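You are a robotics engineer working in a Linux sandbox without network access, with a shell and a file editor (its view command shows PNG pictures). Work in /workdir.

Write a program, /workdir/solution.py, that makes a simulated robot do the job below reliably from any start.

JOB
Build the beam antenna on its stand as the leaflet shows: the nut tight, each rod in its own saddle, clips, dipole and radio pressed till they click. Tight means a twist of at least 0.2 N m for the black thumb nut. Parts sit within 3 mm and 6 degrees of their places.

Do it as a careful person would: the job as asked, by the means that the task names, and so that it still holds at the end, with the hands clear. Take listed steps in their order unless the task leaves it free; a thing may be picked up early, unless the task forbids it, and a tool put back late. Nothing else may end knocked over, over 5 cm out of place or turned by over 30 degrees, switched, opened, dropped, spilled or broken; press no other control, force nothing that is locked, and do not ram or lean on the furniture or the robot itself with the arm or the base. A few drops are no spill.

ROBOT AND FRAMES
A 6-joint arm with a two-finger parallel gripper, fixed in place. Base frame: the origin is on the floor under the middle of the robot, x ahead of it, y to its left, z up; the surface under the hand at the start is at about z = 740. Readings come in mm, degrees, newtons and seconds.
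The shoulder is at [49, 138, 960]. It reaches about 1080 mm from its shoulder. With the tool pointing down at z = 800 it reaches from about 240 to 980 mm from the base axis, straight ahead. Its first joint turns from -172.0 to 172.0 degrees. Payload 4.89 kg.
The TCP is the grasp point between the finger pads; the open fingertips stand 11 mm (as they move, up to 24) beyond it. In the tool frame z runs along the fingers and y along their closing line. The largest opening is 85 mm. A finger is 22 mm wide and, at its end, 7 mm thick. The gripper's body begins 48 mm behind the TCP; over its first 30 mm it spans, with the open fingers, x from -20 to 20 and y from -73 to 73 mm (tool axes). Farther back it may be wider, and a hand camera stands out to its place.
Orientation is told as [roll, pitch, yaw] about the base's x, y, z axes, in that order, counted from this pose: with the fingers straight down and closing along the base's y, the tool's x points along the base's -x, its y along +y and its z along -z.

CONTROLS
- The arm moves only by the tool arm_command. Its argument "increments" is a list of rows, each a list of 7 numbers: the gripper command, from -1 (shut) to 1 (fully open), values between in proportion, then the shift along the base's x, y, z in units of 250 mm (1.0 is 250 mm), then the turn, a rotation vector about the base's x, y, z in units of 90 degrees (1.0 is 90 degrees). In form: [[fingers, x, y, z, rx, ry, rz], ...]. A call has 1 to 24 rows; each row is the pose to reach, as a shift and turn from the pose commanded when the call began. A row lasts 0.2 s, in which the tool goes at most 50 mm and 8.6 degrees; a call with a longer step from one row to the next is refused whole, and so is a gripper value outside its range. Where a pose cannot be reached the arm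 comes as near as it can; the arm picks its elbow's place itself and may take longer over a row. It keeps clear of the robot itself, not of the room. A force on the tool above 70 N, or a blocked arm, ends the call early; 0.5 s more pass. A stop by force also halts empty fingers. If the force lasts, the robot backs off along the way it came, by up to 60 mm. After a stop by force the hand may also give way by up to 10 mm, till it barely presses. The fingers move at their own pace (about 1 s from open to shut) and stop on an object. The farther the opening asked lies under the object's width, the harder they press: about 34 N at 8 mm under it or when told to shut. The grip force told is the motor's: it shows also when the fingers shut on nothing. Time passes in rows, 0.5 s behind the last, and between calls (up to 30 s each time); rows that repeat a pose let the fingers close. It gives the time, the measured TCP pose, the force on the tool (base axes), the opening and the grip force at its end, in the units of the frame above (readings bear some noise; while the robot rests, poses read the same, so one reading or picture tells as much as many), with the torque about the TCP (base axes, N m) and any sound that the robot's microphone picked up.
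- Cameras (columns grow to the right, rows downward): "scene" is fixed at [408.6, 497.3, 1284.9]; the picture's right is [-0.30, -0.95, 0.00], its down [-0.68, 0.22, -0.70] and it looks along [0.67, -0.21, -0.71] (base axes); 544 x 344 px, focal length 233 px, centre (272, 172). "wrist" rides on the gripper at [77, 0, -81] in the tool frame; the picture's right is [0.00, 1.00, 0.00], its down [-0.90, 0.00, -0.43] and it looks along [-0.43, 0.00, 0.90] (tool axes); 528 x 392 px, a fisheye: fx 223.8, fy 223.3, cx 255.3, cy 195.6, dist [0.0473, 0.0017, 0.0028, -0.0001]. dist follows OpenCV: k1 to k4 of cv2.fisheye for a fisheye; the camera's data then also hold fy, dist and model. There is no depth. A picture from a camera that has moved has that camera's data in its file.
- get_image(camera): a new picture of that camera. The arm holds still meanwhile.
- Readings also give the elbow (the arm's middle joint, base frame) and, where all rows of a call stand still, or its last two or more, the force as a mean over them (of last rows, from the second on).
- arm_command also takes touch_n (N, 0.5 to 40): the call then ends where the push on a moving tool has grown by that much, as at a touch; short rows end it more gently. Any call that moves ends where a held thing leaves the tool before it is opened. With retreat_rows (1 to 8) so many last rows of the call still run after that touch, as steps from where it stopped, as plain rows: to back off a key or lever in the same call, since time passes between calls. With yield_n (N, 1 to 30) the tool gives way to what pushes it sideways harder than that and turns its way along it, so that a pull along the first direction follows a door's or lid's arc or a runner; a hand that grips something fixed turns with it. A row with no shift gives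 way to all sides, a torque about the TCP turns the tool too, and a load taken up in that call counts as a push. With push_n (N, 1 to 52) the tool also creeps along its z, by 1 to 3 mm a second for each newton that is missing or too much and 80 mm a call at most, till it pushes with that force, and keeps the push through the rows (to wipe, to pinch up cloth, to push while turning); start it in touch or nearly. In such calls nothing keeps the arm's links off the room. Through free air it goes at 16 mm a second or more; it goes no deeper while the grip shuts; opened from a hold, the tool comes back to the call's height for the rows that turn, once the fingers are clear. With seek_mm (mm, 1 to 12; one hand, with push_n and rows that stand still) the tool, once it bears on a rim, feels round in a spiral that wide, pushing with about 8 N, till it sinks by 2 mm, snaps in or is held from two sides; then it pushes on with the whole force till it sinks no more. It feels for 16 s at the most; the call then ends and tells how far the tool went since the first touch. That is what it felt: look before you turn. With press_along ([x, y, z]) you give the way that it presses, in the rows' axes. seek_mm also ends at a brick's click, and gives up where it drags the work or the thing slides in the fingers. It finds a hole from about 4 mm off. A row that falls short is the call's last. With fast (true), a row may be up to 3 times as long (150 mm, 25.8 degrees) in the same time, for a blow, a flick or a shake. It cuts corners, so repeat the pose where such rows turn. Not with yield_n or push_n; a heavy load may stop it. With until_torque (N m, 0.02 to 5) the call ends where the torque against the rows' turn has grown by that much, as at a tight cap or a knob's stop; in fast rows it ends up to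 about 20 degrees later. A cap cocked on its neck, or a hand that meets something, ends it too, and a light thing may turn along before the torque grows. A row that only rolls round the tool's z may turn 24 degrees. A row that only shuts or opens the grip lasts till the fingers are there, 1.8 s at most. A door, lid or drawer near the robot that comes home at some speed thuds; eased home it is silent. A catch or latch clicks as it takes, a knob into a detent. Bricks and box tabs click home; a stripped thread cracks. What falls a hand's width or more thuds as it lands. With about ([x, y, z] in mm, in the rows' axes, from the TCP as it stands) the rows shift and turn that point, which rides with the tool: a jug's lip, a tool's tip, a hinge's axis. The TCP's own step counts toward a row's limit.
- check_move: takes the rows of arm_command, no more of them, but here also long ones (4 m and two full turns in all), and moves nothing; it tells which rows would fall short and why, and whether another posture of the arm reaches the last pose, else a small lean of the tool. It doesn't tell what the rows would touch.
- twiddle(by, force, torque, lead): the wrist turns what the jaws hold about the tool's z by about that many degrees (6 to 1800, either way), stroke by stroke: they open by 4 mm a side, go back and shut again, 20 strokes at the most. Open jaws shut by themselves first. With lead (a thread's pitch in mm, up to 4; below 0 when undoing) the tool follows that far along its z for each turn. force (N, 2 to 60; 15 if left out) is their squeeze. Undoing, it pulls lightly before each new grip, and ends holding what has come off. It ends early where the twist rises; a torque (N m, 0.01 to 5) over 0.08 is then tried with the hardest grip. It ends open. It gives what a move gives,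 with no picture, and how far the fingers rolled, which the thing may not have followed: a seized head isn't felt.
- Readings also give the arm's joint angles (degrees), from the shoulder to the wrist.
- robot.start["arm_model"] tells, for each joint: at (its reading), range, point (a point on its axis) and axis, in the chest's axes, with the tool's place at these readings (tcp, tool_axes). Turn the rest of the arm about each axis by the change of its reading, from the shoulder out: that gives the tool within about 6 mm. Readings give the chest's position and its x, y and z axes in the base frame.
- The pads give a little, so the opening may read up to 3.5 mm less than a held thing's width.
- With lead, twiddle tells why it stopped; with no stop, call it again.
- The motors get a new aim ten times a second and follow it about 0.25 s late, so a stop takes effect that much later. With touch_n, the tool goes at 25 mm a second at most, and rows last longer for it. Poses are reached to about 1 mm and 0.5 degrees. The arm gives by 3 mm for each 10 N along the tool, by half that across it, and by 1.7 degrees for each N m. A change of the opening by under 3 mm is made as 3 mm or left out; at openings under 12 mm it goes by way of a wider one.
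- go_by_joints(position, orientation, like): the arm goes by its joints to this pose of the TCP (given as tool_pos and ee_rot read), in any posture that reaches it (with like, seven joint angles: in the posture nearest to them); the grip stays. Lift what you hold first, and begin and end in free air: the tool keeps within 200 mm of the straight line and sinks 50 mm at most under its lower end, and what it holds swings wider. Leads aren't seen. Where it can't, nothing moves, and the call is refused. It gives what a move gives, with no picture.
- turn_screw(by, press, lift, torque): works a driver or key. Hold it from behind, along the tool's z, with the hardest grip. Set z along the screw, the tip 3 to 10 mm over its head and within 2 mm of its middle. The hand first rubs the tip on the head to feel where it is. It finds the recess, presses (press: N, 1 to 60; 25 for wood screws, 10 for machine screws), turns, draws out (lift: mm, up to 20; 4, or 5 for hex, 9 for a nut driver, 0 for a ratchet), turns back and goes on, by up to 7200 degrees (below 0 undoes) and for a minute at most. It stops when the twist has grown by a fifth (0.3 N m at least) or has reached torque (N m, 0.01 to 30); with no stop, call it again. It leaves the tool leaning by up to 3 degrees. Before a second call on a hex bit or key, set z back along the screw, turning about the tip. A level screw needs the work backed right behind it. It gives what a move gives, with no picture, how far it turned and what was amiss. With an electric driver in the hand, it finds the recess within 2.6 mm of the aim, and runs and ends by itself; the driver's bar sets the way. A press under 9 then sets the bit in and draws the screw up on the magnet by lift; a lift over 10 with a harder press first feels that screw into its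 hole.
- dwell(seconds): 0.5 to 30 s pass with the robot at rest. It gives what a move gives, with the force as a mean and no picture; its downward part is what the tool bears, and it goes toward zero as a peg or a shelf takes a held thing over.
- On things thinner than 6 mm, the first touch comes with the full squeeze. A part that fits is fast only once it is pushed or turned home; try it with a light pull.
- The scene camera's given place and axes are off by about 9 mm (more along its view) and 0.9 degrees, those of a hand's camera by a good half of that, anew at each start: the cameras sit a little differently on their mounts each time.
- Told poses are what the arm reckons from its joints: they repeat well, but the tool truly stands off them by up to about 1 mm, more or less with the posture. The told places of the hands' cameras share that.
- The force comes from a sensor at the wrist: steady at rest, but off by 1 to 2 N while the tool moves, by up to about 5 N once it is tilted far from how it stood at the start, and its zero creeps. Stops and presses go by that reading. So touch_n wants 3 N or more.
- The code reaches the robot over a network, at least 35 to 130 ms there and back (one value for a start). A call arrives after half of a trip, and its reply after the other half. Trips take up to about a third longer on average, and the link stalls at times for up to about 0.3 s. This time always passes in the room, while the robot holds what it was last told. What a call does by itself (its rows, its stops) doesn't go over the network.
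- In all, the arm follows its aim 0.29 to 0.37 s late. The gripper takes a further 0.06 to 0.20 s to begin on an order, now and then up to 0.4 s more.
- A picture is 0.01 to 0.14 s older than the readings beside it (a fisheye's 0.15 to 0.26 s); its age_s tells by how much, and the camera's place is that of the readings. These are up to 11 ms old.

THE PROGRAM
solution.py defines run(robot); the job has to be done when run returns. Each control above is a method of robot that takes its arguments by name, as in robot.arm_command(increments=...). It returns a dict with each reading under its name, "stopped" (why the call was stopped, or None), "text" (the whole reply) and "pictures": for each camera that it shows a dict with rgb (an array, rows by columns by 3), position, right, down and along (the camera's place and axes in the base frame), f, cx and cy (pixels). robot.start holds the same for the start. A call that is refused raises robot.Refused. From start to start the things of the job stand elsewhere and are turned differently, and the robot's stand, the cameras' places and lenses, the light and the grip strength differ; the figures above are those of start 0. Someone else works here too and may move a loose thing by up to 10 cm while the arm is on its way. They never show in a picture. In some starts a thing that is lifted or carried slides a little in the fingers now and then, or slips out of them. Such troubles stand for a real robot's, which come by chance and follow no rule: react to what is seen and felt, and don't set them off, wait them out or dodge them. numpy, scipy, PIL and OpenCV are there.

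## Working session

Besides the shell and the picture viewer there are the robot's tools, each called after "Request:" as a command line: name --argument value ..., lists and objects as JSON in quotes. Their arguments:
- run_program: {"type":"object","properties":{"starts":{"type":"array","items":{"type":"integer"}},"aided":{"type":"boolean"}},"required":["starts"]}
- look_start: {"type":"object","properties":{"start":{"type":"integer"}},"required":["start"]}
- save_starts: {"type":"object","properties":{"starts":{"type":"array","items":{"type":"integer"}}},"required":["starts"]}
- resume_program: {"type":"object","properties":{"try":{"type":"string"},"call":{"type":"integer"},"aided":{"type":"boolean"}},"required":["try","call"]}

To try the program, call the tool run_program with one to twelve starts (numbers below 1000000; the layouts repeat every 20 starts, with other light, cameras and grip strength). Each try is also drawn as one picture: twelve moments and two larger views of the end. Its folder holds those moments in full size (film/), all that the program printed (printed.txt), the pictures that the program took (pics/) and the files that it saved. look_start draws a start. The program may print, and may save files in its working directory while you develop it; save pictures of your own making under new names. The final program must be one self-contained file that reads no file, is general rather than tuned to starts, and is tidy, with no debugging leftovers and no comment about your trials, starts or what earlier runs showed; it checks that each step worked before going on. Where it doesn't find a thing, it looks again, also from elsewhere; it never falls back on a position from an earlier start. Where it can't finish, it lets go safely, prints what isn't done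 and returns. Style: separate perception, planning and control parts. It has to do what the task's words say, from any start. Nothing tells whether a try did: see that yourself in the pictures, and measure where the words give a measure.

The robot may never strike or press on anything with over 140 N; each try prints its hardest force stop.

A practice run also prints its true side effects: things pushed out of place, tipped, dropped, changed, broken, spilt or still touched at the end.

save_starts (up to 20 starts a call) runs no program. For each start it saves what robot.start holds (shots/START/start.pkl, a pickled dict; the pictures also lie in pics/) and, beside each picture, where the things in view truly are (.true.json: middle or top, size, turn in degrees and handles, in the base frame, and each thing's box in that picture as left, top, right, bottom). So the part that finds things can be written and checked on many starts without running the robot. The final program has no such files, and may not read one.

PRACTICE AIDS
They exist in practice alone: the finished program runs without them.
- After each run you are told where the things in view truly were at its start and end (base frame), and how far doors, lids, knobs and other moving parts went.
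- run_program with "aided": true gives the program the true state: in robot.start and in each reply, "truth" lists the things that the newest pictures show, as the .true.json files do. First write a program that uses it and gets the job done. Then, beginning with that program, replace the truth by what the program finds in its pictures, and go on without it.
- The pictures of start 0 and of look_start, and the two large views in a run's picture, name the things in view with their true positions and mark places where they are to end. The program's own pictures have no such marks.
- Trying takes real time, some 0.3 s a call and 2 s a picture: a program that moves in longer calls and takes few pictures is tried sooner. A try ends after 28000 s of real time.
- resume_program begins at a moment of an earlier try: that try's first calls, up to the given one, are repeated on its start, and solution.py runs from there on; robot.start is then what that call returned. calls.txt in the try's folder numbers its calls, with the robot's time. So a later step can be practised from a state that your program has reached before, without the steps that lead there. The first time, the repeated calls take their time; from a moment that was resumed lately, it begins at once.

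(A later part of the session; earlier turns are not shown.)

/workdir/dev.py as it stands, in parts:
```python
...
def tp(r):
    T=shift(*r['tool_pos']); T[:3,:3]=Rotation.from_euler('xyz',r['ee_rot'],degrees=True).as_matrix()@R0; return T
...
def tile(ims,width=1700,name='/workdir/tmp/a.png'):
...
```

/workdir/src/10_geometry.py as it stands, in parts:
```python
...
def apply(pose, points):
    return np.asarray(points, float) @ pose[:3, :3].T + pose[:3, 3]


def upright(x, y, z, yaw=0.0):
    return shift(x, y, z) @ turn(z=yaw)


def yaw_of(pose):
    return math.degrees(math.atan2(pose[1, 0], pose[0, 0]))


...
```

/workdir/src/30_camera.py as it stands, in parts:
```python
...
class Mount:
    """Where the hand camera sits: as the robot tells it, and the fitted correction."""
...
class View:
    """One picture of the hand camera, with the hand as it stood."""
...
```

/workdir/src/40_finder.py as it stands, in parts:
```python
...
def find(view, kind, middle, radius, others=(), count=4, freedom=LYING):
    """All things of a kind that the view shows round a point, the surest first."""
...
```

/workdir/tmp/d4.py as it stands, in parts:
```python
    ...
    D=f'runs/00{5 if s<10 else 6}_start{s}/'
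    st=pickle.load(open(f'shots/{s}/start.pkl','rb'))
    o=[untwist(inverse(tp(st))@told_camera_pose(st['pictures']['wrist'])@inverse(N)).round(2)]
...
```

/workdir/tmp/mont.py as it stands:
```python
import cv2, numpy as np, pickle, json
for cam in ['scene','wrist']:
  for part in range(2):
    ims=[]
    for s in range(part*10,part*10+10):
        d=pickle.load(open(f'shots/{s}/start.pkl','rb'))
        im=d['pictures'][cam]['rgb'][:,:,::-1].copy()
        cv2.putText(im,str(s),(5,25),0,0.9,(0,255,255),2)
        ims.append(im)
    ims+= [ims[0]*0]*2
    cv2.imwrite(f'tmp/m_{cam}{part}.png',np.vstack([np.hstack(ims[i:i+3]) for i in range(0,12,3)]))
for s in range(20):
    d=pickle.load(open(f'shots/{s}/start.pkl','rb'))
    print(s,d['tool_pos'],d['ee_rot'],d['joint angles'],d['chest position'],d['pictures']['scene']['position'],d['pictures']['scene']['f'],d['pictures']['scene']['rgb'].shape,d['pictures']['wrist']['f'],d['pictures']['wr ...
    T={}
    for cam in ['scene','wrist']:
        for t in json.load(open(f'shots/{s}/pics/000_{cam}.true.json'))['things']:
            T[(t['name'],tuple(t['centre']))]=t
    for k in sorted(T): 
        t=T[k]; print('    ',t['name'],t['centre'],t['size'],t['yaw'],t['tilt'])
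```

```bash
cd /workdir; cat src/00_head.py src/10_geometry.py src/20_shapes.py
```

```text
"""Builds the beam antenna on its stand, as the leaflet shows."""

import math
from dataclasses import dataclass

import cv2
import numpy as np
from scipy import ndimage
from scipy.spatial.transform import Rotation

# ----------------------------------------------------------------------------
# Geometry: rigid poses are 4x4 matrices; lengths in mm, angles in degrees.
# ----------------------------------------------------------------------------

UP = np.array([0.0, 0.0, 1.0])


def turn(x=0.0, y=0.0, z=0.0):
    """The pose that turns by the rotation vector (x, y, z)."""
    pose = np.eye(4)
    pose[:3, :3] = cv2.Rodrigues(np.radians([x, y, z]))[0]
    return pose


def shift(x=0.0, y=0.0, z=0.0):
    pose = np.eye(4)
    pose[:3, 3] = x, y, z
    return pose


def twist(step):
    """The pose of a 6-vector: a shift, then a rotation vector."""
    return shift(*step[:3]) @ turn(*step[3:])


def untwist(pose):
    return np.r_[pose[:3, 3], Rotation.from_matrix(pose[:3, :3]).as_rotvec(degrees=True)]


def inverse(pose):
    result = np.eye(4)
    result[:3, :3] = pose[:3, :3].T
    result[:3, 3] = -pose[:3, :3].T @ pose[:3, 3]
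    return result


def apply(pose, points):
    return np.asarray(points, float) @ pose[:3, :3].T + pose[:3, 3]


def upright(x, y, z, yaw=0.0):
    return shift(x, y, z) @ turn(z=yaw)


def yaw_of(pose):
    return math.degrees(math.atan2(pose[1, 0], pose[0, 0]))


def wrap(angle, period=360.0):
    return (angle + period / 2) % period - period / 2


def unit(vectors):
    vectors = np.asarray(vectors, float)
    return vectors / np.maximum(np.linalg.norm(vectors, axis=-1, keepdims=True), 1e-9)


def distance(a, b):
    return float(np.linalg.norm(a[:3, 3] - b[:3, 3]))


def angle_between(a, b):
    return math.degrees(math.acos(np.clip(np.dot(unit(a), unit(b)), -1.0, 1.0)))


class Solid:
    """A prism along its own z with a rounded rectangle for its section.

    `look` names the colour by which its outline is found in pictures;
    without one it only hides things and stands in the way.
    """

    def __init__(self, pose, half, radius=0.0, look=None):
        self.pose, self.half = pose, np.asarray(half, float)
        self.radius, self.look = radius, look

    def moved(self, pose):
        return Solid(pose @ self.pose, self.half, self.radius, self.look)

    def gap(self, points):
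        """Signed distance of points from the surface."""
        local = np.abs((points - self.pose[:3, 3]) @ self.pose[:3, :3]) - self.half
        flat = local[..., :2] + self.radius
        side = (np.linalg.norm(np.maximum(flat, 0), axis=-1)
                + np.minimum(flat.max(-1), 0) - self.radius)
        cap = local[..., 2]
        return (np.hypot(np.maximum(side, 0), np.maximum(cap, 0))
                + np.minimum(np.maximum(side, cap), 0))

    def blocks(self, eye, points, grow=0.0):
        """Which of the sight lines from eye to points pass through it."""
        start = (eye - self.pose[:3, 3]) @ self.pose[:3, :3]
        way = (points - eye) @ self.pose[:3, :3]
        way = np.where(np.abs(way) < 1e-9, 1e-9, way)
        half = self.half + grow
        if half.min() <= 0:
            return np.zeros(len(points), bool)
        one, other = (-half - start) / way, (half - start) / way
        enter = np.maximum(np.minimum(one, other).max(1), 0.0)
        leave = np.minimum(np.maximum(one, other).min(1), 1.0)
        if self.radius > 0:
            reach = np.linalg.norm(self.half[:2] - self.radius) + self.radius + grow
            a = (way[:, :2] ** 2).sum(1)
            b = way[:, :2] @ start[:2]
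            root = b * b - a * (start[:2] @ start[:2] - reach ** 2)
            span = np.sqrt(np.maximum(root, 0))
            enter, leave = np.maximum(enter, (-b - span) / a), np.minimum(leave, (-b + span) / a)
        return enter < leave

    def section(self, step):
        """Points round the section, with their outward normals."""
        core = self.half[:2] - self.radius
        points, normals = [], []
        for quarter, signs in enumerate(((1, 1), (-1, 1), (-1, -1), (1, -1))):
            normal = np.array([(1, 0), (0, 1), (-1, 0), (0, -1)][quarter], float)
            along = np.array([-normal[1], normal[0]])
            length = abs(along @ core)
            for share in spaced(2 * length, step):
                points.append(normal * self.half[:2] + along * length * (2 * share - 1))
                normals.append(normal)
            for share in spaced(self.radius * math.pi / 2, step):
                angle = (quarter + share) * math.pi / 2
                normals.append(np.array([math.cos(angle), math.sin(angle)]))
                points.append(core * signs + self.radius * normals[-1])
        return np.reshape(points, (-1, 2)), np.reshape(normals, (-1, 2))

    def skin(self, step):
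        """Points spread over the surface."""
        ring = self.section(step)[0]
        corner = self.half[:2] - 0.3 * self.radius
        ring = np.vstack([ring, corner * [(1, 1), (-1, 1), (-1, -1), (1, -1)]])
        levels = np.linspace(-self.half[2], self.half[2], 2 + int(2 * self.half[2] / step))
        points = [np.c_[ring, np.full(len(ring), z)] for z in levels]
        for scale in spaced(self.half[:2].min(), step):
            points += [np.c_[ring * scale, np.full(len(ring), z)] for z in levels[[0, -1]]]
        return apply(self.pose, np.vstack(points))

    def contour(self, eye, step):
        """Its outline as seen from eye: points, tangents and outward directions."""
        eye = (eye - self.pose[:3, 3]) @ self.pose[:3, :3]
        ring, normals = self.section(step)
        facing = ((eye[:2] - ring) * normals).sum(1) > 0
        points, tangents, outs = [], [], []
        for cap in (1, -1):
            on = facing != (cap * eye[2] > self.half[2])
            zero = np.zeros(on.sum())
            points.append(np.c_[ring[on], zero + cap * self.half[2]])
            tangents.append(np.c_[-normals[on, 1], normals[on, 0], zero])
            outs.append(np.c_[normals[on], zero + cap])
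        levels = self.half[2] * (2 * spaced(2 * self.half[2], step) - 1)
        for signs in np.array(((1, 1), (-1, 1), (-1, -1), (1, -1))):
            centre = (self.half[:2] - self.radius) * signs
            sight = eye[:2] - centre
            spread = math.acos(min(self.radius / max(np.linalg.norm(sight), 1e-9), 1.0))
            for angle in math.atan2(sight[1], sight[0]) + np.array([-spread, spread]):
                normal = np.array([math.cos(angle), math.sin(angle)])
                if spread > 0 and (normal * signs > 0).all():
                    foot = np.tile(centre + self.radius * normal, (len(levels), 1))
                    points.append(np.c_[foot, levels])
                    tangents.append(np.tile(UP, (len(levels), 1)))
                    outs.append(np.tile(np.r_[normal, 0.0], (len(levels), 1)))
        axes = self.pose[:3, :3].T
        return apply(self.pose, np.vstack(points)), np.vstack(tangents) @ axes, np.vstack(outs) @ axes


def spaced(length, step):
    """Shares of a length that stand about a step apart."""
    count = int(round(length / step))
    return (np.arange(count) + 0.5) / max(count, 1)


def block(x, y, z, radius=0.0, look=None):
    """A box from its ranges along x, y and z."""
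    low, high = np.sort([x, y, z], axis=1).T
    return Solid(shift(*(low + high) / 2), (high - low) / 2, radius, look)


def post(x, y, z, radius, look=None):
    """An upright cylinder at (x, y) over the range z."""
    return block((x - radius, x + radius), (y - radius, y + radius), z, radius, look)


def bar(y, z, radius, look=None):
    """A cylinder that lies along y, over the range y, at height z."""
    return post(0, 0, y, radius, look).moved(shift(z=z) @ turn(x=-90))


def placed(solids, pose):
    return [solid.moved(pose) for solid in solids]


# ----------------------------------------------------------------------------
# The kit and the hand. A part's origin is the middle of its underside (a
# rod's: the middle of its axis); x runs along the boom, towards its short rods.
# ----------------------------------------------------------------------------

BENCH_Z = 740.0
HEAD_Z = 56.0                # the stand's head, which bears the boom
STUD_Z = 78.5
PIN_X = 19.0
BAR_Z = 15.0                 # heights on the boom
GROOVE_Z = 18.0
SADDLE_Z = 24.0
PAD_X, PAD_Z = -95.0, 17.0
SADDLE_X = {"red": -150.0, "yellow": -40.0, "green": 42.0, "blue": 96.0, "purple": 150.0}
ROD_LENGTH = {"red": 168.0, "yellow": 146.0, "green": 138.0, "blue": 130.0, "purple": 122.0}
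ROD_REST_Z = 19.5            # a rod's axis over the bench, on the rod rest
HOLDER_Z = 17.0              # the radio's holder
DIPOLE_Z = 20.0
FULL_OPENING = 85.0


@dataclass(frozen=True, eq=False)
class Kind:
    """What a part looks like and how it may lie."""
    name: str
    solids: list
    look: str                # the colour by which it is first spotted
    period: float            # it is the same after this turn about z; 0 if it is round
    rests: tuple             # its poses over the bench as it may lie there


def disc(x, z, radius, look):
    return post(x, 0, (z - 0.01, z + 0.01), radius, look)


def boom_solids():
    solids = [block((-168, 168), (-10, 10), (0, BAR_Z)),
              block((PAD_X - 17, PAD_X + 17), (-10, 10), (BAR_Z, PAD_Z)),
              disc(0, BAR_Z, 3.3, "dark"), disc(PIN_X, BAR_Z, 2.7, "dark")]
    for x in SADDLE_X.values():
        solids.append(block((x - 4, x + 4), (-10, 10), (BAR_Z, GROOVE_Z), look="dark"))
        for side in (1, -1):
            solids += [block((x + 3.4 * side, x + 14 * side), (-10, 10), (BAR_Z, SADDLE_Z), look="dark"),
                       post(x + 9 * side, 0, (SADDLE_Z, SADDLE_Z + 5), 2, "dark")]
    return solids + [post(PAD_X + 10 * side, 0, (PAD_Z, PAD_Z + 7), 2.5) for side in (1, -1)]


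def rod_kind(colour):
    half = ROD_LENGTH[colour] / 2 - 0.5
    solids = [bar((-half, half), 0, 2.9, colour), bar((12.6, 26), 0, 5.8, colour),
              bar((-26, -12.6), 0, 5.8, colour)]
    return Kind(colour + " rod", solids, colour, 180, (shift(z=ROD_REST_Z), shift(z=6.0)))


FLAT = (shift(),)
STAND = Kind("stand", [block((-44.7, 44.7), (-39.7, 39.7), (2.4, 5.6), 2, "dark"), post(0, 0, (5, 51), 10),
                       block((-25.8, 25.8), (-11.8, 11.8), (51, HEAD_Z - 0.4), look="dark"),
                       post(0, 0, (HEAD_Z, STUD_Z), 3)], "dark", 180, FLAT)
BOOM = Kind("boom", boom_solids(), "dark", 360, FLAT)
NUT = Kind("nut", [post(0, 0, (3.7, 14.2), 13.8, "dark"), post(0, 0, (0, 3.7), 9)], "dark", 0, FLAT)
RODS = {colour: rod_kind(colour) for colour in SADDLE_X}
CLIP = Kind("clip", [block((-13.8, 13.8), (-7.85, 7.85), (0.5, 13), 2, "orange")], "orange", 180, FLAT)
DIPOLE = Kind("dipole", [block((-16.9, 16.9), (-13.9, 13.9), (0, DIPOLE_Z), 3, "plain"),
                         bar((14, 77.6), 11.3, 2.4, "brass"), bar((-77.6, -14), 11.3, 2.4, "brass"),
                         disc(0, DIPOLE_Z + 0.3, 5.3, "brass")], "brass", 180, FLAT)
RADIO = Kind("radio", [post(0, 0, (0.8, 41.2), 9.8, "teal"), post(0, 0, (-9, 0.8), 2.7)], "teal", 0,
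             (shift(z=HOLDER_Z),))
LEAFLET = Kind("leaflet", [block((-210, 210), (0, 1), (0, 297), look="paper").moved(turn(x=-26))],
               "paper", 360, FLAT)
ROD_REST = [block((-85, 85), (-50, 50), (0, 10)), block((-85, 85), (36, 48), (0, 21)),
            block((-85, 85), (-48, -36), (0, 21))]
HOLDER = [post(0, 0, (0, HOLDER_Z), 29)]


def finger_length(opening):
    """How far the fingertips stand beyond the TCP; they swing back as they open."""
    return float(np.interp(opening, (0, 17, 30, 50, 70, 85), (24.6, 24.1, 23.3, 20.6, 15.9, 11.0)))


def hand_solids(opening, with_camera=True):
    """The hand in the tool frame."""
    tip, inner = finger_length(opening), opening / 2
    solids = [block((-20, 20), (-73, 73), (-78, -48)), post(0, 0, (-260, -72), 41)]
    for side in (1, -1):
        solids += [block((-11, 11), (side * inner, side * (inner + 7)), (tip - 38, tip)),
                   block((-8, 8), (side * (inner + 7), side * (inner + 15)), (tip - 38, tip - 4)),
                   block((-19, 19), (side * (inner + 3), side * (inner + 20)), (-48, tip - 36)),
                   block((-15, 15), (side * (inner + 15), side * min(inner + 42, 73)), (-48, tip - 41))]
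    if with_camera:
        solids += [block((40, 100), (-25, 25), (-125, -68)), block((-64, -35), (-25, 25), (-140, -78))]
    return solids
```

```bash
cd /workdir; cat src/30_camera.py src/40_finder.py; cat dev.py
```

```text
# ----------------------------------------------------------------------------
# Perception: the hand camera and the fitting of shapes to its pictures.
# ----------------------------------------------------------------------------

class Mount:
    """Where the hand camera sits: as the robot tells it, and the fitted correction."""

    def __init__(self, told=None):
        self.told = told
        self.error = np.zeros(6)


def told_camera_pose(picture):
    pose = shift(*picture["position"])
    axes = np.array([picture["right"], picture["down"], picture["along"]], float).T
    left, _, right = np.linalg.svd(axes)
    pose[:3, :3] = left @ right
    return pose


class View:
    """One picture of the hand camera, with the hand as it stood."""

    def __init__(self, picture, mount, tool, opening):
        self.rgb = np.asarray(picture["rgb"], np.float32)
        self.mount, self.tool, self.opening = mount, tool, opening
        self.told = told_camera_pose(picture)
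        self.focal = np.array([picture["f"], picture.get("fy", picture["f"])], float)
        self.centre = np.array([picture["cx"], picture["cy"]], float)
        self.lens = np.r_[1.0, picture["dist"]][::-1]
        self.covers = placed(hand_solids(opening, with_camera=False), tool)
        self.white = self._white()

    def _white(self):
        """The colour of the grey bench, scaled to a mean of one."""
        rows, columns = self.rgb.shape[:2]
        pixels = self.rgb[rows // 6:rows // 2 + 30:3, columns // 5:-columns // 5:3].reshape(-1, 3)
        level = pixels.mean(1)
        tint = pixels / np.maximum(level, 1.0)[:, None]
        grey = (level > 45) & (level < 235) & (tint[:, 0] - tint[:, 2] < 0.22) & (np.ptp(tint, axis=1) < 0.4)
        return np.median(tint[grey], axis=0) if grey.sum() > 200 else np.ones(3, np.float32)

    def camera(self, error=None):
        return self.told @ twist(self.mount.error if error is None else error)

    @property
    def eye(self):
        return self.camera()[:3, 3]

    def project(self, points, error=None):
        camera = self.camera(error)
        local = (points - camera[:3, 3]) @ camera[:3, :3]
        off = np.maximum(np.hypot(local[..., 0], local[..., 1]), 1e-9)
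        angle = np.arctan2(off, local[..., 2])
        scale = angle * np.polyval(self.lens, angle ** 2) / off
        return self.centre + self.focal * local[..., :2] * scale[..., None]

    def ray(self, pixels):
        flat = (np.asarray(pixels, float) - self.centre) / self.focal
        bent = np.maximum(np.linalg.norm(flat, axis=-1, keepdims=True), 1e-9)
        angle = bent
        for _ in range(8):
            angle = bent / np.polyval(self.lens, angle ** 2)
        local = np.concatenate([flat * np.sin(angle) / bent, np.cos(angle)], axis=-1)
        return local @ self.camera()[:3, :3].T

    def framed(self, pixels, margin=6):
        rows, columns = self.rgb.shape[:2]
        inside = (pixels > margin).all(-1) & (pixels < np.array([columns, rows]) - margin).all(-1)
        return inside & (np.linalg.norm(pixels - self.centre, axis=-1) < 1.08 * self.focal[0])

    def shows(self, points, others=(), margin=1.5):
        """Which points lie in the picture with neither the hand nor other solids before them."""
        seen = self.framed(self.project(points))
        for solid in [*self.covers, *others]:
            seen &= ~solid.blocks(self.eye, points, margin)
        return seen

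    def sample(self, pixels, smooth=cv2.INTER_CUBIC):
        """White-balanced colours at a 2-D array of pixel positions."""
        pixels = pixels.astype(np.float32)
        return cv2.remap(self.rgb, pixels[..., 0], pixels[..., 1], smooth,
                         borderMode=cv2.BORDER_REPLICATE) / self.white


# Across the outline of a thing, this mix of red, green and blue falls outwards.
EDGE_MIX = {
    "dark": (-0.3, -0.5, -0.2),
    "orange": (1.0, -0.5, -0.5),
    "red": (1.0, -0.8, -0.2),
    "yellow": (0.4, 0.6, -1.0),
    "green": (-0.8, 1.0, -0.2),
    "blue": (-0.7, -0.3, 1.0),
    "purple": (0.3, -1.0, 0.7),
    "teal": (-1.0, 0.5, 0.5),
    "brass": (0.6, 0.4, -1.0),
    "paper": (1.3, 0.3, -1.3),
    "plain": (0.3, 0.5, 0.2),
}
EDGE_STEP = 0.5


class Outline:
    """A shape's visible outline in one view, and the edges found across it."""

    def __init__(self, view, solids, pose, reach, others=()):
        self.view = view
        self.points, tangents, outs, self.looks = self._visible(solids, pose, others)
        self.count = len(self.points)
        if not self.count:
            return
        world = apply(pose, self.points)
        self.pixels = view.project(world)
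        along = unit(view.project(world + 0.2 * tangents @ pose[:3, :3].T) - self.pixels)
        normals = np.c_[-along[:, 1], along[:, 0]]
        outward = view.project(world + 0.2 * outs @ pose[:3, :3].T) - self.pixels
        self.normals = normals * np.where((normals * outward).sum(1) < 0, -1, 1)[:, None]
        self._scan(along, reach)

    def _visible(self, solids, pose, others):
        eye = apply(inverse(pose), self.view.eye)
        step = max(1.2, np.linalg.norm(eye) / 110)
        pieces = [(solid.look, *solid.contour(eye, step)) for solid in solids if solid.look]
        looks = np.concatenate([[piece[0]] * len(piece[1]) for piece in pieces])
        points, tangents, outs = (np.vstack([piece[k] for piece in pieces]) for k in (1, 2, 3))
        sight = unit(points - eye)
        aside = unit(np.cross(sight, tangents))
        aside *= np.sign((aside * outs).sum(1))[:, None]
        beside = points + 0.6 * step * aside
        seen = self.view.shows(apply(pose, points), others)
        seen &= np.linalg.norm(np.cross(sight, tangents), axis=1) > 0.3
        for solid in solids:
            seen &= ~solid.blocks(eye, points - 0.8 * sight, -0.2)
            alike = looks == solid.look
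            seen[alike] &= ~solid.blocks(eye, (beside + 150 * sight)[alike])
        return points[seen], tangents[seen], outs[seen], looks[seen]

    def _scan(self, along, reach):
        """Measures how steeply each point's colour falls along its normal."""
        self.offsets = np.arange(-reach - 3, reach + 3 + EDGE_STEP / 2, EDGE_STEP)
        line = self.pixels[:, None] + self.offsets[None, :, None] * self.normals[:, None]
        colours = sum(self.view.sample(line + side * along[:, None]) for side in (-0.8, 0, 0.8)) / 3
        signal = np.einsum("nkc,nc->nk", colours, np.array([EDGE_MIX[look] for look in self.looks]))
        fall = -ndimage.gaussian_filter1d(signal, 0.7 / EDGE_STEP, axis=1, order=1, mode="nearest")
        plain = self.looks == "plain"
        fall[plain] = np.abs(fall[plain])
        level = ndimage.uniform_filter1d(colours.mean(2), 7, axis=1, mode="nearest")
        self.fall = fall / EDGE_STEP
        self.strength = np.clip(self.fall / (0.09 * level + 3.0), 0, None)

    def support(self, moves):
        """How well edges bear out the outline when its points move so far along their normals."""
        index = np.rint((moves - self.offsets[0]) / EDGE_STEP).astype(int)
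        found = np.tanh(self.strength)[np.arange(self.count), np.clip(index, 0, len(self.offsets) - 1)]
        return (found * (index >= 0) * (index < len(self.offsets))).sum(-1)

    def edges(self, reach):
        """For each point, the offset of the best edge within reach and how sure it is."""
        left, middle, right = self.fall[:, :-2], self.fall[:, 1:-1], self.fall[:, 2:]
        offsets, strength = self.offsets[1:-1], self.strength[:, 1:-1]
        peak = (middle >= left) & (middle > right) & (np.abs(offsets) <= reach)
        best = np.argmax(peak * strength * np.exp(-(offsets / reach) ** 2), axis=1)
        pick = np.arange(self.count), best
        bend = np.minimum(left[pick] - 2 * middle[pick] + right[pick], -1e-6)
        found = offsets[best] + EDGE_STEP * np.clip(0.5 * (left[pick] - right[pick]) / bend, -1, 1)
        return found, peak[pick] * np.clip((strength[pick] - 0.3) / 0.7, 0, 1)

    def across(self, pose, error=None):
        """How far another pose or mount error moves the points along their normals."""
        return ((self.view.project(apply(pose, self.points), error) - self.pixels) * self.normals).sum(1)

    def slopes(self, pose):
        return np.stack([self.across(pose @ twist(0.05 * axis)) for axis in np.eye(6)], 1) / 0.05

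    def mount_slopes(self, pose):
        error = self.view.mount.error
        return np.stack([self.across(pose, error + 0.05 * axis) for axis in np.eye(6)], 1) / 0.05


@dataclass
class Fit:
    pose: np.ndarray
    share: float
    count: int

    def good(self, share=0.5, count=15):
        return self.share >= share and self.count >= count


def edge_weights(found, sure, tolerance):
    return sure / (1 + (found / tolerance) ** 2) ** 2


def search_pose(views, solids, pose, spans, others=()):
    """Tries a grid of poses; spans gives the half range of each of the six freedoms."""
    outlines = [o for o in (Outline(view, solids, pose, 14, others) for view in views) if o.count]
    if not outlines:
        return pose
    slopes = [outline.slopes(pose) for outline in outlines]
    pixels_per_unit = np.maximum(np.percentile(np.abs(np.vstack(slopes)), 90, axis=0), 1e-3)
    axes = [np.linspace(-span, span, 1 + 2 * min(math.ceil(span * rate), 8))
            for span, rate in zip(spans, pixels_per_unit)]
    steps = np.stack(np.meshgrid(*axes, indexing="ij"), -1).reshape(-1, 6)
    scores = sum(outline.support(steps @ slope.T) for outline, slope in zip(outlines, slopes))
    return pose @ twist(steps[np.argmax(scores)])


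def refine_pose(views, solids, pose, freedom, others=(), anchor=None):
    """Fits a shape to the edges; freedom is the spread allowed about the anchor's six axes."""
    anchor = pose if anchor is None else anchor
    stiffness = 1 / np.maximum(freedom, 1e-3) ** 2
    share, count = 0.0, 0
    for reach in (3.0, 2.5, 2.0, 1.5, 1.5):
        outlines = [o for o in (Outline(view, solids, pose, reach, others) for view in views) if o.count]
        if not outlines:
            return Fit(pose, 0.0, 0)
        found, sure = np.hstack([outline.edges(reach) for outline in outlines])
        slopes = np.vstack([outline.slopes(pose) for outline in outlines])
        slopes = np.c_[slopes, np.ones(len(slopes))]
        prior, off = np.r_[stiffness, 1 / 0.3 ** 2], np.r_[untwist(inverse(anchor) @ pose), 0.0]
        step = np.zeros(7)
        for _ in range(4):
            weights = edge_weights(found - slopes @ step, sure, reach / 2) / 0.7 ** 2
            step = np.linalg.solve((slopes.T * weights) @ slopes + np.diag(prior),
                                   (slopes.T * weights) @ found - prior * off)
        pose = pose @ twist(step[:6])
        share, count = float(np.mean(sure * (np.abs(found - slopes @ step) < 0.9))), len(found)
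    return Fit(pose, share, count)


# ----------------------------------------------------------------------------
# Perception: finding parts on the bench and in the hand.
# ----------------------------------------------------------------------------

# Hue (degrees), its tolerance, and the range of saturation.
COLOURS = {
    "red": (0, 11, 0.35, 2.0),
    "orange": (20, 9, 0.52, 2.0),
    "yellow": (44, 8, 0.45, 2.0),
    "brass": (44, 10, 0.22, 2.0),
    "green": (130, 24, 0.16, 2.0),
    "teal": (176, 16, 0.30, 2.0),
    "blue": (223, 18, 0.28, 2.0),
    "purple": (277, 24, 0.20, 2.0),
    "paper": (38, 25, 0.05, 0.30),
}
LYING = np.array([20.0, 20.0, 0.3, 0.0, 0.0, 20.0])


def colour_score(colours, look):
    """From 0 to 1: how well white-balanced colours (rows, columns, 3) match a look."""
    hue, saturation, value = cv2.split(cv2.cvtColor(np.clip(colours, 0, None).astype(np.float32),
                                                    cv2.COLOR_RGB2HSV))
    middle, tolerance, low, high = COLOURS[look]
    return (np.clip(2.0 - 1.5 * np.abs(wrap(hue - middle)) / tolerance, 0, 1)
            * np.clip((saturation - low) / min(low, 0.12) + 0.5, 0, 1)
            * np.clip((high - saturation) / 0.05, 0, 1) * (value > 22))


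class Plan:
    """A view laid flat on level planes round a point; columns run along x, rows along y."""

    def __init__(self, view, middle, radius, cell):
        self.view, self.cell = view, cell
        steps = np.arange(-radius, radius + cell / 2, cell)
        self.xy = np.stack(np.meshgrid(middle[0] + steps, middle[1] + steps), -1)
        self._clear = self._clear_pixels()

    def _clear_pixels(self):
        rows, columns = self.view.rgb.shape[:2]
        pixels = np.stack(np.meshgrid(np.arange(1.5, columns, 4), np.arange(1.5, rows, 4)), -1)
        far = self.view.eye + 400 * self.view.ray(pixels.reshape(-1, 2))
        clear = self.view.shows(far).reshape(pixels.shape[:2]).astype(np.uint8)
        return cv2.resize(clear, (columns, rows), interpolation=cv2.INTER_NEAREST)

    def layer(self, z):
        """The colours on the plane at height z, and where they are to be trusted."""
        points = np.dstack([self.xy, np.full(self.xy.shape[:2], z)])
        pixels = self.view.project(points).astype(np.float32)
        seen = cv2.remap(self._clear, pixels[..., 0], pixels[..., 1], cv2.INTER_NEAREST) > 0
        seen &= unit(self.view.eye - points)[..., 2] > 0.5
        return self.view.sample(pixels, cv2.INTER_LINEAR), seen

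    def score(self, z, look):
        """From 0 to 1 where the plane at height z shows a look; NaN where it isn't seen."""
        colours, seen = self.layer(z)
        if look != "dark":
            return np.where(seen, colour_score(colours, look), np.nan)
        level = colours.max(2)
        coarse = cv2.resize(level, None, fx=self.cell / 8, fy=self.cell / 8, interpolation=cv2.INTER_AREA)
        ground = ndimage.gaussian_filter(ndimage.percentile_filter(coarse, 65, size=17), 2)
        ground = cv2.resize(ground, level.shape[::-1], interpolation=cv2.INTER_LINEAR)
        grey = np.ptp(colours, axis=2) < 0.3 * level + 6
        return np.where(seen, np.clip((0.85 - level / (ground + 1)) / 0.3, 0, 1) * grey, np.nan)


def footprint(solids, look, cell):
    """Points inside the coloured parts of a shape seen from above, and in a band round them."""
    points = np.vstack([solid.skin(cell) for solid in solids if solid.look == look])
    points = points[points[:, 2] < points[:, 2].min() + 45]
    size = int(np.linalg.norm(points[:, :2], axis=1).max() / cell + 12 / cell)
    mask = np.zeros((2 * size + 1, 2 * size + 1), bool)
    index = np.rint(points[:, :2] / cell).astype(int) + size
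    mask[index[:, 1], index[:, 0]] = True
    mask = ndimage.binary_closing(mask)
    away = ndimage.distance_transform_edt(~mask) * cell
    band = (away > 2.5) & (away < 8)
    return mask.astype(np.float32), band.astype(np.float32), np.percentile(points[:, 2], (15, 85))


def spot(plan, kind, rest, count):
    """Rough poses where a kind's footprint best matches its colour, the best first."""
    inside, band, heights = footprint(placed(kind.solids, rest), kind.look, plan.cell)
    score = np.mean([plan.score(BENCH_Z + z, kind.look) for z in heights], axis=0)
    score = np.nan_to_num(score - 0.4).astype(np.float32)
    template = inside / inside.sum() - band / band.sum()
    size = len(template) // 2
    turns = math.ceil(math.radians(kind.period) * size / 2.5)
    best, best_yaw = np.full(score.shape, -1.0, np.float32), np.zeros(score.shape)
    for yaw in np.linspace(0, kind.period, max(turns, 1), endpoint=False):
        turned = cv2.warpAffine(template, cv2.getRotationMatrix2D((size, size), -yaw, 1), template.shape)
        match = cv2.filter2D(score, -1, turned, borderType=cv2.BORDER_CONSTANT)
        best_yaw[match > best] = yaw
        best = np.maximum(best, match)
    peaks = np.argwhere((best == ndimage.maximum_filter(best, int(18 / plan.cell))) & (best > 0.22))
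    peaks = sorted(map(tuple, peaks), key=lambda peak: -best[peak])[:count]
    return [upright(*plan.xy[peak], BENCH_Z, best_yaw[peak]) @ rest for peak in peaks]


def freedom_of(kind, freedom):
    """Takes the meaningless turn away from a round part's freedoms."""
    return np.asarray(freedom, float) * [1, 1, 1, 1, 1, kind.period > 0]


def colour_share(view, kind, pose, others=()):
    """How much of what the view shows of a shape has its colour."""
    if kind.look not in COLOURS:
        return 1.0
    outline = Outline(view, kind.solids, pose, 1, others)
    if not outline.count or not (outline.looks == kind.look).any():
        return 0.0
    inner = (outline.pixels - 1.5 * outline.normals)[outline.looks == kind.look]
    return float(np.mean(colour_score(view.sample(inner[None]), kind.look) > 0.3))


def seen_share(view, kind, pose, others=()):
    points = np.vstack([solid.skin(6) for solid in kind.solids if solid.look])
    return float(np.mean(view.shows(apply(pose, points), others, 0.0)))


def fit_lying(views, kind, pose, others=(), freedom=LYING):
    """Fits a part that lies within a few millimetres of a pose."""
    size = max(np.linalg.norm(solid.pose[:2, 3]) + solid.half.max() for solid in kind.solids)
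    spans = freedom_of(kind, (5, 5, 0, 0, 0, math.degrees(3.5 / size)))
    start = search_pose(views, kind.solids, pose, spans, others)
    return refine_pose(views, kind.solids, start, freedom_of(kind, freedom), others)


def find(view, kind, middle, radius, others=(), count=4, freedom=LYING):
    """All things of a kind that the view shows round a point, the surest first."""
    cell = max(1.0, (view.eye[2] - BENCH_Z) / 200) * (2 if kind in (BOOM, STAND, LEAFLET) else 1)
    plan = Plan(view, middle, radius, cell)
    fits = []
    for rest in kind.rests:
        for rough in spot(plan, kind, rest, count):
            fit = fit_lying([view], kind, rough, others, freedom)
            if (fit.good(0.55) and seen_share(view, kind, fit.pose, others) > 0.45
                    and colour_share(view, kind, fit.pose, others) > 0.5):
                fits.append(fit)
    fits.sort(key=lambda fit: -fit.share)
    return [fit for k, fit in enumerate(fits) if all(distance(fit.pose, o.pose) > 14 for o in fits[:k])]


import pickle,sys,glob,os
for f in sorted(glob.glob('/workdir/src/[0-9]*.py')): exec(compile(open(f).read(),f,'exec'))
R0=np.diag([-1.,1,-1])
def tp(r):
    T=shift(*r['tool_pos']); T[:3,:3]=Rotation.from_euler('xyz',r['ee_rot'],degrees=True).as_matrix()@R0; return T
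def overlay(view,items,scale=3,box=None,gam=.6,edges=True):
    im=(255*np.clip(view.rgb/255,0,1)**gam).astype(np.uint8)[:,:,::-1]
    outs=[Outline(view,s,p,2) for s,p in items]; outs=[o for o in outs if o.count]
    if box is None:
        px=np.vstack([o.pixels for o in outs]) if outs else np.array([[100,100],[400,300]]); lo=np.maximum(px.min(0)-10,0).astype(int); hi=(px.max(0)+10).astype(int); box=(*lo,*hi)
    im=cv2.resize(im[box[1]:box[3],box[0]:box[2]],None,fx=scale,fy=scale,interpolation=cv2.INTER_CUBIC)
    for o in outs:
        f,s=o.edges(1.5)
        for p,ff,ss in zip(o.pixels,f,s):
            q=((p-box[:2]+.5)*scale-.5)
            cv2.circle(im,(int(round(q[0])),int(round(q[1]))),1,(0,255,0) if ss>.5 and abs(ff)<.9 else (0,0,255),-1)
    return im
def tile(ims,width=1700,name='/workdir/tmp/a.png'):
    rows=[];row=[];w=0
    for im in ims:
        if row and w+im.shape[1]>width: rows.append(row);row=[];w=0
        row.append(im);w+=im.shape[1]+3
    rows.append(row); out=np.zeros((sum(max(i.shape[0] for i in r)+3 for r in rows),max(sum(i.shape[1]+3 for i in r) for r in rows),3),np.uint8); y=0
    for r in rows:
        x=0
        for im in r: out[y:y+im.shape[0],x:x+im.shape[1]]=im; x+=im.shape[1]+3
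        y+=max(i.shape[0] for i in r)+3
    cv2.imwrite(name,out)
def fitdims(views,build,dims,free,pose,freedom,mount=False,iters=8):
    dims=dict(dims)
    for it in range(iters):
        reach=3 if it<3 else 1.5
        A=[];F=[];S=[]
        sol=build(dims)
        for v in views:
            o=Outline(v,sol,pose,reach)
            if not o.count: continue
            f,s=o.edges(reach)
            own=np.argmin([np.abs(x.gap(o.points))+(0 if x.look else 9)+(o.looks!=x.look)*5 for x in sol],0)
            cols=[];base=o.points.copy()
            for k in free:
                d2=dict(dims);d2[k]+=.05;s2=build(d2);P=base.copy()
                for i,(a,b) in enumerate(zip(sol,s2)):
                    m=own==i
                    if m.any(): P[m]=apply(b.pose,apply(inverse(a.pose),base[m])*(b.half+1e-9)/(a.half+1e-9))
                o.points=P; cols.append(o.across(pose)/.05); o.points=base
            A.append(np.c_[o.slopes(pose),o.mount_slopes(pose),np.ones(o.count),np.array(cols).T.reshape(o.count,-1)]);F.append(f);S.append(s)
        A=np.vstack(A);F=np.hstack(F);S=np.hstack(S)
        pr=1/np.r_[np.maximum(freedom,1e-3),[10 if mount else 1e-3]*6,.3,[2]*len(free)]**2; st=np.zeros(A.shape[1])
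        for _ in range(5):
            w=edge_weights(F-A@st,S,reach/2)/.5**2; H=(A.T*w)@A+np.diag(pr); st=np.linalg.solve(H,(A.T*w)@F)
        pose=pose@twist(st[:6]); views[0].mount.error=views[0].mount.error+st[6:12]
        for k,x in zip(free,st[13:]): dims[k]+=x
    sd=np.sqrt(np.diag(np.linalg.inv(H))); r=(F-A@st)[S>.5]
    print('pose',untwist(pose).round(2),'mount',views[0].mount.error.round(2),sd[6:12].round(2) if mount else '','bias %.2f'%st[12],'mad %.2f'%np.median(abs(r)),len(r),len(F))
    print('  ',' '.join(f'{k}={dims[k]:.2f}({s:.2f})' for k,s in zip(free,sd[13:])))
    return dims,pose
```

```bash
cd /workdir; cat lib0.py; cat tmp/d1.py; cat tmp/d6.py; head -40 tmp/all.txt; cat mont.py
```

```text
import numpy as np, cv2, pickle, math
from scipy.spatial.transform import Rotation as Rot
R0=np.diag([-1.,1,-1])
def rpy(r,p,y): return Rot.from_euler('xyz',[r,p,y],degrees=True).as_matrix()@R0
class Arm:
    def __init__(s,robot):
        s.r=robot; s.last=robot.start; s.p=np.array(robot.start['tool_pos'],float); s.R=rpy(*robot.start['ee_rot']); s.g=1.0; s.n=0
    def move(s,p=None,R=None,g=None,step=40,astep=8,hold=0,**kw):
        p=s.p if p is None else np.array(p,float); R=s.R if R is None else R
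        if g is not None: s.g=g
        rv=Rot.from_matrix(R@s.R.T).as_rotvec(degrees=True); d=p-s.p
        n=max(1,int(math.ceil(max(np.linalg.norm(d)/step,np.linalg.norm(rv)/astep))))
        while n>0:
            k=min(n,24-hold)
            rv=Rot.from_matrix(R@s.R.T).as_rotvec(degrees=True); d=p-s.p
            rows=[[s.g,*(d*(i+1)/n/250),*(rv*(i+1)/n/90)] for i in range(k)]
            if k==n: rows+=[rows[-1]]*hold
            s.last=s.r.arm_command(increments=[[float(x) for x in r] for r in rows],**kw)
            if s.last['stopped']:
                s.p=np.array(s.last['tool_pos']); s.R=rpy(*s.last['ee_rot']); break
            s.p=s.p+d*k/n; s.R=Rot.from_rotvec(rv*k/n,degrees=True).as_matrix()@s.R
            n-=k
        return s.last
    def snap(s,name,cam='wrist'):
        r=s.r.get_image(camera=cam)
        pickle.dump(r,open(f'{name}.pkl','wb'))
        cv2.imwrite(f'{name}.png',r['pictures'][cam]['rgb'][:,:,::-1])
        return r
    def cam_at(s,c,R):
        return np.array(c,float)-R@np.array([77,0,-81.])
def rays(cam,uv):
    uv=np.asarray(uv,float).reshape(-1,2)
    x=(uv[:,0]-cam['cx'])/cam['f']; y=(uv[:,1]-cam['cy'])/cam.get('fy',cam['f'])
    if cam.get('model')=='fisheye':
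        rd=np.hypot(x,y); k=cam['dist']; t=rd.copy()
        for _ in range(10):
            t2=t*t; t=rd/(1+t2*(k[0]+t2*(k[1]+t2*(k[2]+t2*k[3]))))
        sc=np.sin(t)/np.maximum(rd,1e-9); v=np.c_[x*sc,y*sc,np.cos(t)]
    else: v=np.c_[x,y,np.ones_like(x)]
    v=v@np.array([cam['right'],cam['down'],cam['along']])
    return v/np.linalg.norm(v,axis=1)[:,None]
def project(cam,P):
    P=np.asarray(P,float); v=(P-cam['position'])@np.array([cam['right'],cam['down'],cam['along']]).T
    if cam.get('model')=='fisheye':
        r=np.hypot(v[...,0],v[...,1]); t=np.arctan2(r,v[...,2]); k=cam['dist']; t2=t*t
        s=t*(1+t2*(k[0]+t2*(k[1]+t2*(k[2]+t2*k[3]))))/np.maximum(r,1e-9)
    else: s=1/v[...,2]
    return np.stack([cam['cx']+cam['f']*v[...,0]*s,cam['cy']+cam.get('fy',cam['f'])*v[...,1]*s],-1)
def onplane(cam,uv,z):
    v=rays(cam,uv); return cam['position']+v*((z-cam['position'][2])/v[:,2])[:,None]
def tri(obs):
    A=np.zeros((3,3));b=np.zeros(3)
    for cam,uv in obs:
        v=rays(cam,uv)[0]; M=np.eye(3)-np.outer(v,v); A+=M; b+=M@cam['position']
    return np.linalg.solve(A,b)
def ortho(cam,c,ex,ey,w,h,res):
    u=(np.arange(int(w/res))+.5)*res-w/2; v=(np.arange(int(h/res))+.5)*res-h/2
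    P=np.array(c,float)+u[None,:,None]*np.array(ex,float)+v[:,None,None]*np.array(ey,float)
    m=project(cam,P).astype(np.float32)
    return cv2.remap(cam['rgb'],m[...,0],m[...,1],cv2.INTER_CUBIC)
exec(open('/workdir/dev.py').read())
np.set_printoptions(suppress=True,linewidth=200)
st=pickle.load(open('shots/0/start.pkl','rb'))
M=Mount(shift(.2,-.15,-.3)@inverse(tp(st))@told_camera_pose(st["pictures"]["wrist"])); M.error=np.load('tmp/cal0.npy')
def V(n,r=4,w=85):
    p=pickle.load(open(f'runs/00{r}_start0/{n}.pkl','rb'))['pictures']['wrist']
    return View(p,M,told_camera_pose(p)@inverse(M.told),w)
exec(open('/workdir/dev.py').read())
import time
np.set_printoptions(suppress=True,linewidth=200,precision=1)
NAMES={'boom':'antenna boom','nut':'black thumb nut','clip':'orange rod clip','dipole':'white dipole block','radio':'teal link radio','leaflet':'leaflet','stand':'x',**{c+' rod':c+' antenna rod' for c in RODS}}
KS=[STAND,BOOM,NUT,CLIP,DIPOLE,RADIO,*RODS.values()]
for s in map(int,sys.argv[1:]):
  out=[];t0=time.time()
  L=[pickle.load(open(f'runs/00{5 if s<10 else 6}_start{s}/sv{k}.pkl','rb')) for k in (0,1)]
  truth=L[0][1]['truth']+L[1][1]['truth']
  for kind in KS:
    o=''
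    for a,r in L:
        v=View(r['pictures']['wrist'],Mount(),tp(a),85)
        for f in find(v,kind,v.eye[:2]+[80,0],380,count=8 if kind in(CLIP,NUT) else 3,freedom=np.array([20,20,8,0,0,20])):
            d=min([np.linalg.norm(f.pose[:2,3]-t['centre'][:2]) for t in truth if t['name']==NAMES[kind.name]]+[999])
            o+=f' {int(f.share*100)}' if d<14 else f' !{int(f.share*100)}@{f.pose[0,3]:.0f},{f.pose[1,3]:.0f}'
        o+=' /'
    out.append(kind.name[:3]+o[:-2])
  print(s,' | '.join(out),'%.0fs'%(time.time()-t0),flush=True)
0 [572.7, 176.4, 1094.1] [0.0, 0.0, 0.0] [4.7, 4.9, 0.0, 92.0, 97.0, 90.0, 4.7] [-0.0, -0.0, 960.1] [ 408.6  497.3 1284.9] 233.0 (344, 544, 3) 223.8 255.3 195.6 [-76.4  -0.1  82. ]
     antenna boom [811.0, 306.0, 755.0] [336.0, 20.0, 29.0] -81.0 0
     black thumb nut [591.0, 401.0, 747.0] [28.0, 28.0, 14.0] -23.0 0
     blue antenna rod [590.0, 130.0, 759.0] [12.0, 12.0, 130.0] -52.0 90
     green antenna rod [656.0, 44.0, 759.0] [12.0, 12.0, 138.0] -52.0 90
     orange rod clip [511.0, 463.0, 747.0] [28.0, 16.0, 13.0] -73.0 0
     orange rod clip [513.0, 277.0, 747.0] [28.0, 16.0, 13.0] -92.0 0
     orange rod clip [549.0, 534.0, 747.0] [28.0, 16.0, 13.0] -68.0 0
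     orange rod clip [568.0, 477.0, 747.0] [28.0, 16.0, 13.0] -70.0 0
     orange rod clip [636.0, 565.0, 747.0] [28.0, 16.0, 13.0] -112.0 0
     purple antenna rod [612.0, 101.0, 759.0] [12.0, 12.0, 122.0] -52.0 90
     red antenna rod [634.0, 73.0, 759.0] [12.0, 12.0, 168.0] -52.0 90
     rod rest [612.0, 101.0, 750.0] [170.0, 100.0, 21.0] -52.0 0
     teal link radio [923.0, 115.0, 773.0] [20.0, 20.0, 51.0] -123.0 0
     white dipole block [676.0, 293.0, 750.0] [34.0, 156.0, 20.0] 73.0 0
     yellow antenna rod [568.0, 158.0, 759.0] [12.0, 12.0, 146.0] -52.0 90
1 [444.9, -188.1, 1033.6] [-0.1, -0.1, 0.0] [-44.3, -9.7, 0.0, 115.0, 105.4, 90.0, -44.3] [-0.0, 0.1, 960.0] [  56.6  643.5 1445.2] 223.3 (344, 544, 3) 223.8 255.3 195.6 [-77.1   0.3  82.2]
     antenna boom [765.0, 381.0, 755.0] [336.0, 20.0, 29.0] -92.0 0
     black thumb nut [550.0, 193.0, 747.0] [28.0, 28.0, 14.0] 24.0 0
     blue antenna rod [653.0, 216.0, 759.0] [12.0, 12.0, 130.0] -90.0 90
     green antenna rod [654.0, 108.0, 759.0] [12.0, 12.0, 138.0] -90.0 90
     orange rod clip [498.0, 497.0, 747.0] [28.0, 16.0, 13.0] -64.0 0
     orange rod clip [540.0, 448.0, 747.0] [28.0, 16.0, 13.0] -99.0 0
     orange rod clip [558.0, 540.0, 747.0] [28.0, 16.0, 13.0] -78.0 0
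     orange rod clip [560.0, 304.0, 747.0] [28.0, 16.0, 13.0] -92.0 0
     orange rod clip [596.0, 596.0, 747.0] [28.0, 16.0, 13.0] -78.0 0
     purple antenna rod [654.0, 180.0, 759.0] [12.0, 12.0, 122.0] -90.0 90
     red antenna rod [654.0, 144.0, 759.0] [12.0, 12.0, 168.0] -90.0 90
     teal cell [755.0, -293.0, 755.0] [18.0, 18.0, 65.0] -90.0 90
     teal cell [755.0, -248.0, 755.0] [18.0, 18.0, 65.0] -90.0 90
     teal link radio [807.0, 126.0, 773.0] [20.0, 20.0, 51.0] -111.0 0
     white dipole block [796.0, -4.0, 750.0] [34.0, 156.0, 20.0] 86.0 0
     yellow antenna rod [653.0, 252.0, 759.0] [12.0, 12.0, 146.0] -90.0 90
2 [592.3, 46.1, 1040.3] [0.0, 0.1, 0.1] [-9.6, 5.2, 0.0, 99.7, 104.8, 90.0, -9.7] [-0.0, -0.1, 960.0] [ 223.8  640.5 1286.3] 222.7 (344, 544, 3) 223.8 255.3 195.6 [-77.1   0.   82.4]
     antenna boom [843.0, 472.0, 755.0] [336.0, 20.0, 29.0] -92.0 0
     black thumb nut [722.0, 350.0, 747.0] [28.0, 28.0, 14.0] 158.0 0
     blue antenna rod [628.0, 241.0, 759.0] [12.0, 12.0, 130.0] -117.0 90
     green antenna rod [579.0, 144.0, 759.0] [12.0, 12.0, 138.0] -117.0 90
     orange rod clip [518.0, 404.0, 747.0] [28.0, 16.0, 13.0] -87.0 0
     orange rod clip [536.0, 501.0, 747.0] [28.0, 16.0, 13.0] -95.0 0
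import sys,cv2,numpy as np
# usage: mont.py dir cols scale x0,y0,x1,y1 names...
D,cols,sc,box=sys.argv[1],int(sys.argv[2]),float(sys.argv[3]),[int(x) for x in sys.argv[4].split(',')]
ims=[]
for n in sys.argv[5:]:
    im=cv2.imread(f'{D}/{n}' if n.endswith('png') or n.endswith('jpg') else f'{D}/{n}.png')[box[1]:box[3],box[0]:box[2]]
    im=cv2.resize(im,None,fx=sc,fy=sc,interpolation=cv2.INTER_CUBIC if sc>=1 else cv2.INTER_AREA)
    cv2.putText(im,n[-24:],(3,14),0,.5,(0,255,255),1); ims.append(im)
while len(ims)%cols: ims.append(ims[0]*0)
cv2.imwrite('/workdir/tmp/a.png',np.vstack([np.hstack(ims[i:i+cols]) for i in range(0,len(ims),cols)]))
```

View /workdir/start0/pics/000_wrist.png

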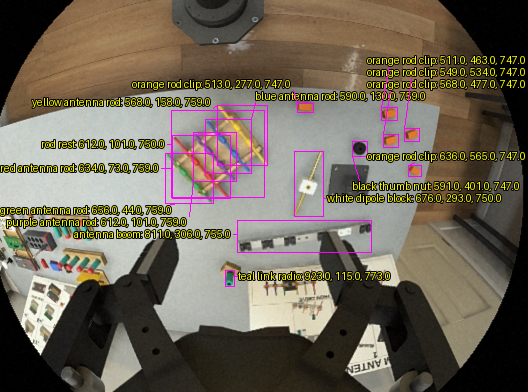

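View /workdir/start0/pics/000_scene.png

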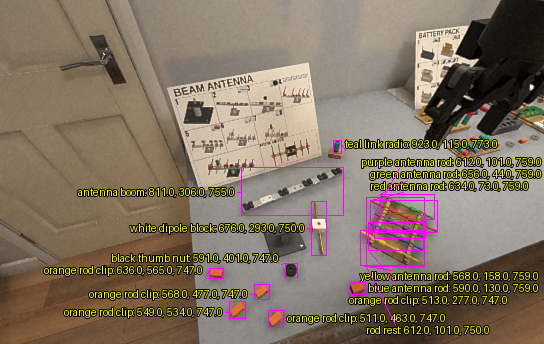

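```bash
cd /workdir; cat > tmp/lay.py <<'E'
exec(open('/workdir/dev.py').read())
import json
np.set_printoptions(suppress=True,linewidth=200,precision=1)
LAY={}
for s in range(20):
  L=[pickle.load(open(f'runs/00{5 if s<10 else 6}_start{s}/sv{k}.pkl','rb')) for k in (0,1)]
  truth=L[0][1]['truth']+L[1][1]['truth']+pickle.load(open(f'shots/{s}/start.pkl','rb')).get('truth',[])
  a,r=L[1]; v=View(r['pictures']['wrist'],Mount(),tp(a),85)
  f=find(v,STAND,v.eye[:2]+[80,0],380,count=3,freedom=np.array([20,20,8,0,0,20]))[0]
  T=[]
  for t in truth:
    if not any(u['name']==t['name'] and np.linalg.norm(np.subtract(u['centre'],t['centre']))<5 for u in T): T.append(t)
  LAY[s]=dict(stand=f.pose,things=T)
  if s==0: print(T[0], [t['name'] for t in T])
  print(s,f.pose[:3,3],round(yaw_of(f.pose)))
pickle.dump(LAY,open('tmp/lay.pkl','wb'))
E
OMP_NUM_THREADS=1 python3 tmp/lay.py
```

```text
{'name': 'antenna boom', 'centre': [811.0, 306.0, 755.0], 'size': [336.0, 20.0, 29.0], 'yaw': -81.0, 'tilt': 0, 'foot_top_z': [740.0, 769.0]} ['antenna boom', 'red antenna rod', 'yellow antenna rod', 'green antenna rod', 'blue antenna rod', 'purple antenna rod', 'black thumb nut', 'orange rod clip', 'orange rod clip', 'orange rod clip', 'orange rod clip', 'orange rod clip', 'white dipole block', 'teal link radio', 'rod rest', 'plug stand', 'leaflet']
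0 [672.2 384.2 735.1] 90
1 [613.6 445.6 745.3] 90
2 [667.3 438.6 743.6] 90
3 [614.3 292.1 742.7] 90
4 [672.  391.4 743.5] 90
5 [667.6 395.3 738.6] 91
6 [718.5 385.3 740.2] 90
7 [669.1 338.1 739.7] 90
8 [624.3 445.2 731.7] 90
9 [767.6 437.  736.8] 90
10 [768.3 339.3 740.5] 90
11 [661.4 333.  749.8] 90
12 [673.8 341.9 743.5] 90
13 [625.6 396.  736. ] 90
14 [717.8 440.5 735.5] 90
15 [666.5 348.  738. ] 91
16 [714.3 386.  736.2] 90
17 [667.4 293.3 737.8] 91
18 [577.  337.7 742.4] 90
19 [661.9 439.8 739.5] 89
```

```bash
cd /workdir; cat >> dev.py <<'E'
NAMES={'boom':'antenna boom','nut':'black thumb nut','clip':'orange rod clip','dipole':'white dipole block','radio':'teal link radio','leaflet':'leaflet','stand':'x',**{c+' rod':c+' antenna rod' for c in RODS}}
E
cat > tmp/plot.py <<'E'
exec(open('/workdir/dev.py').read())
LAY=pickle.load(open('tmp/lay.pkl','rb'))
ims=[]
S=.42
def px(p): return (int((720-p[1])*S),int((1120-p[0])*S))
COL={'red':(0,0,255),'yellow':(0,200,220),'green':(0,160,0),'blue':(255,0,0),'purple':(200,0,160),'orange':(0,120,255),'teal':(150,150,0),'black':(0,0,0)}
def rect(im,c,yaw,a,b,col,th=1):
    P=apply(upright(c[0],c[1],0,yaw),[(a/2*i,b/2*j,0) for i,j in((1,1),(1,-1),(-1,-1),(-1,1))]); P=np.array([px(p) for p in P])
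    cv2.fillPoly(im,[P],col) if th<0 else cv2.polylines(im,[P],True,col,th)
for s,L in LAY.items():
    im=np.full((int(720*S),int(950*S),3),255,np.uint8)
    st=upright(*L['stand'][:2,3],0,-90)
    rect(im,st[:2,3],-90,90,80,(200,200,200),-1);rect(im,st[:2,3],-90,336,20,(170,170,170),-1)
    for c,x in SADDLE_X.items(): rect(im,apply(st,(x,0,0)),-90,6,ROD_LENGTH[c],(170,170,170),-1)
    for t in L['things']:
        col=COL.get(t['name'].split()[0],(90,90,90)); z=t['size']
        if 'antenna rod' in t['name']: rect(im,t['centre'],t['yaw'],6,z[2],col,-1)
        elif 'dipole' in t['name']: rect(im,t['centre'],t['yaw'],34,28,col,1);rect(im,t['centre'],t['yaw'],5,156,col,-1)
        else: rect(im,t['centre'],t['yaw'],z[0],z[1],col,1 if max(z)>40 else -1)
        if s==0 and t['name'] in('leaflet','plug stand'): print(t)
    cv2.circle(im,px((0,0)),int(983*S),(200,200,255))
    cv2.putText(im,str(s),(3,20),0,.7,(0,0,0),2); ims.append(im)
tile(ims,1650)
E
OMP_NUM_THREADS=1 python3 tmp/plot.py
```

```text
{'name': 'plug stand', 'centre': [923.0, 115.0, 748.0], 'size': [44.0, 36.0, 17.0], 'yaw': -123.0, 'tilt': 0, 'foot_top_z': [740.0, 757.0]}
{'name': 'leaflet', 'centre': [1007.0, 379.0, 873.0], 'size': [420.0, 193.0, 265.0], 'yaw': -85.0, 'tilt': 0, 'foot_top_z': [740.0, 1005.0]}
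```

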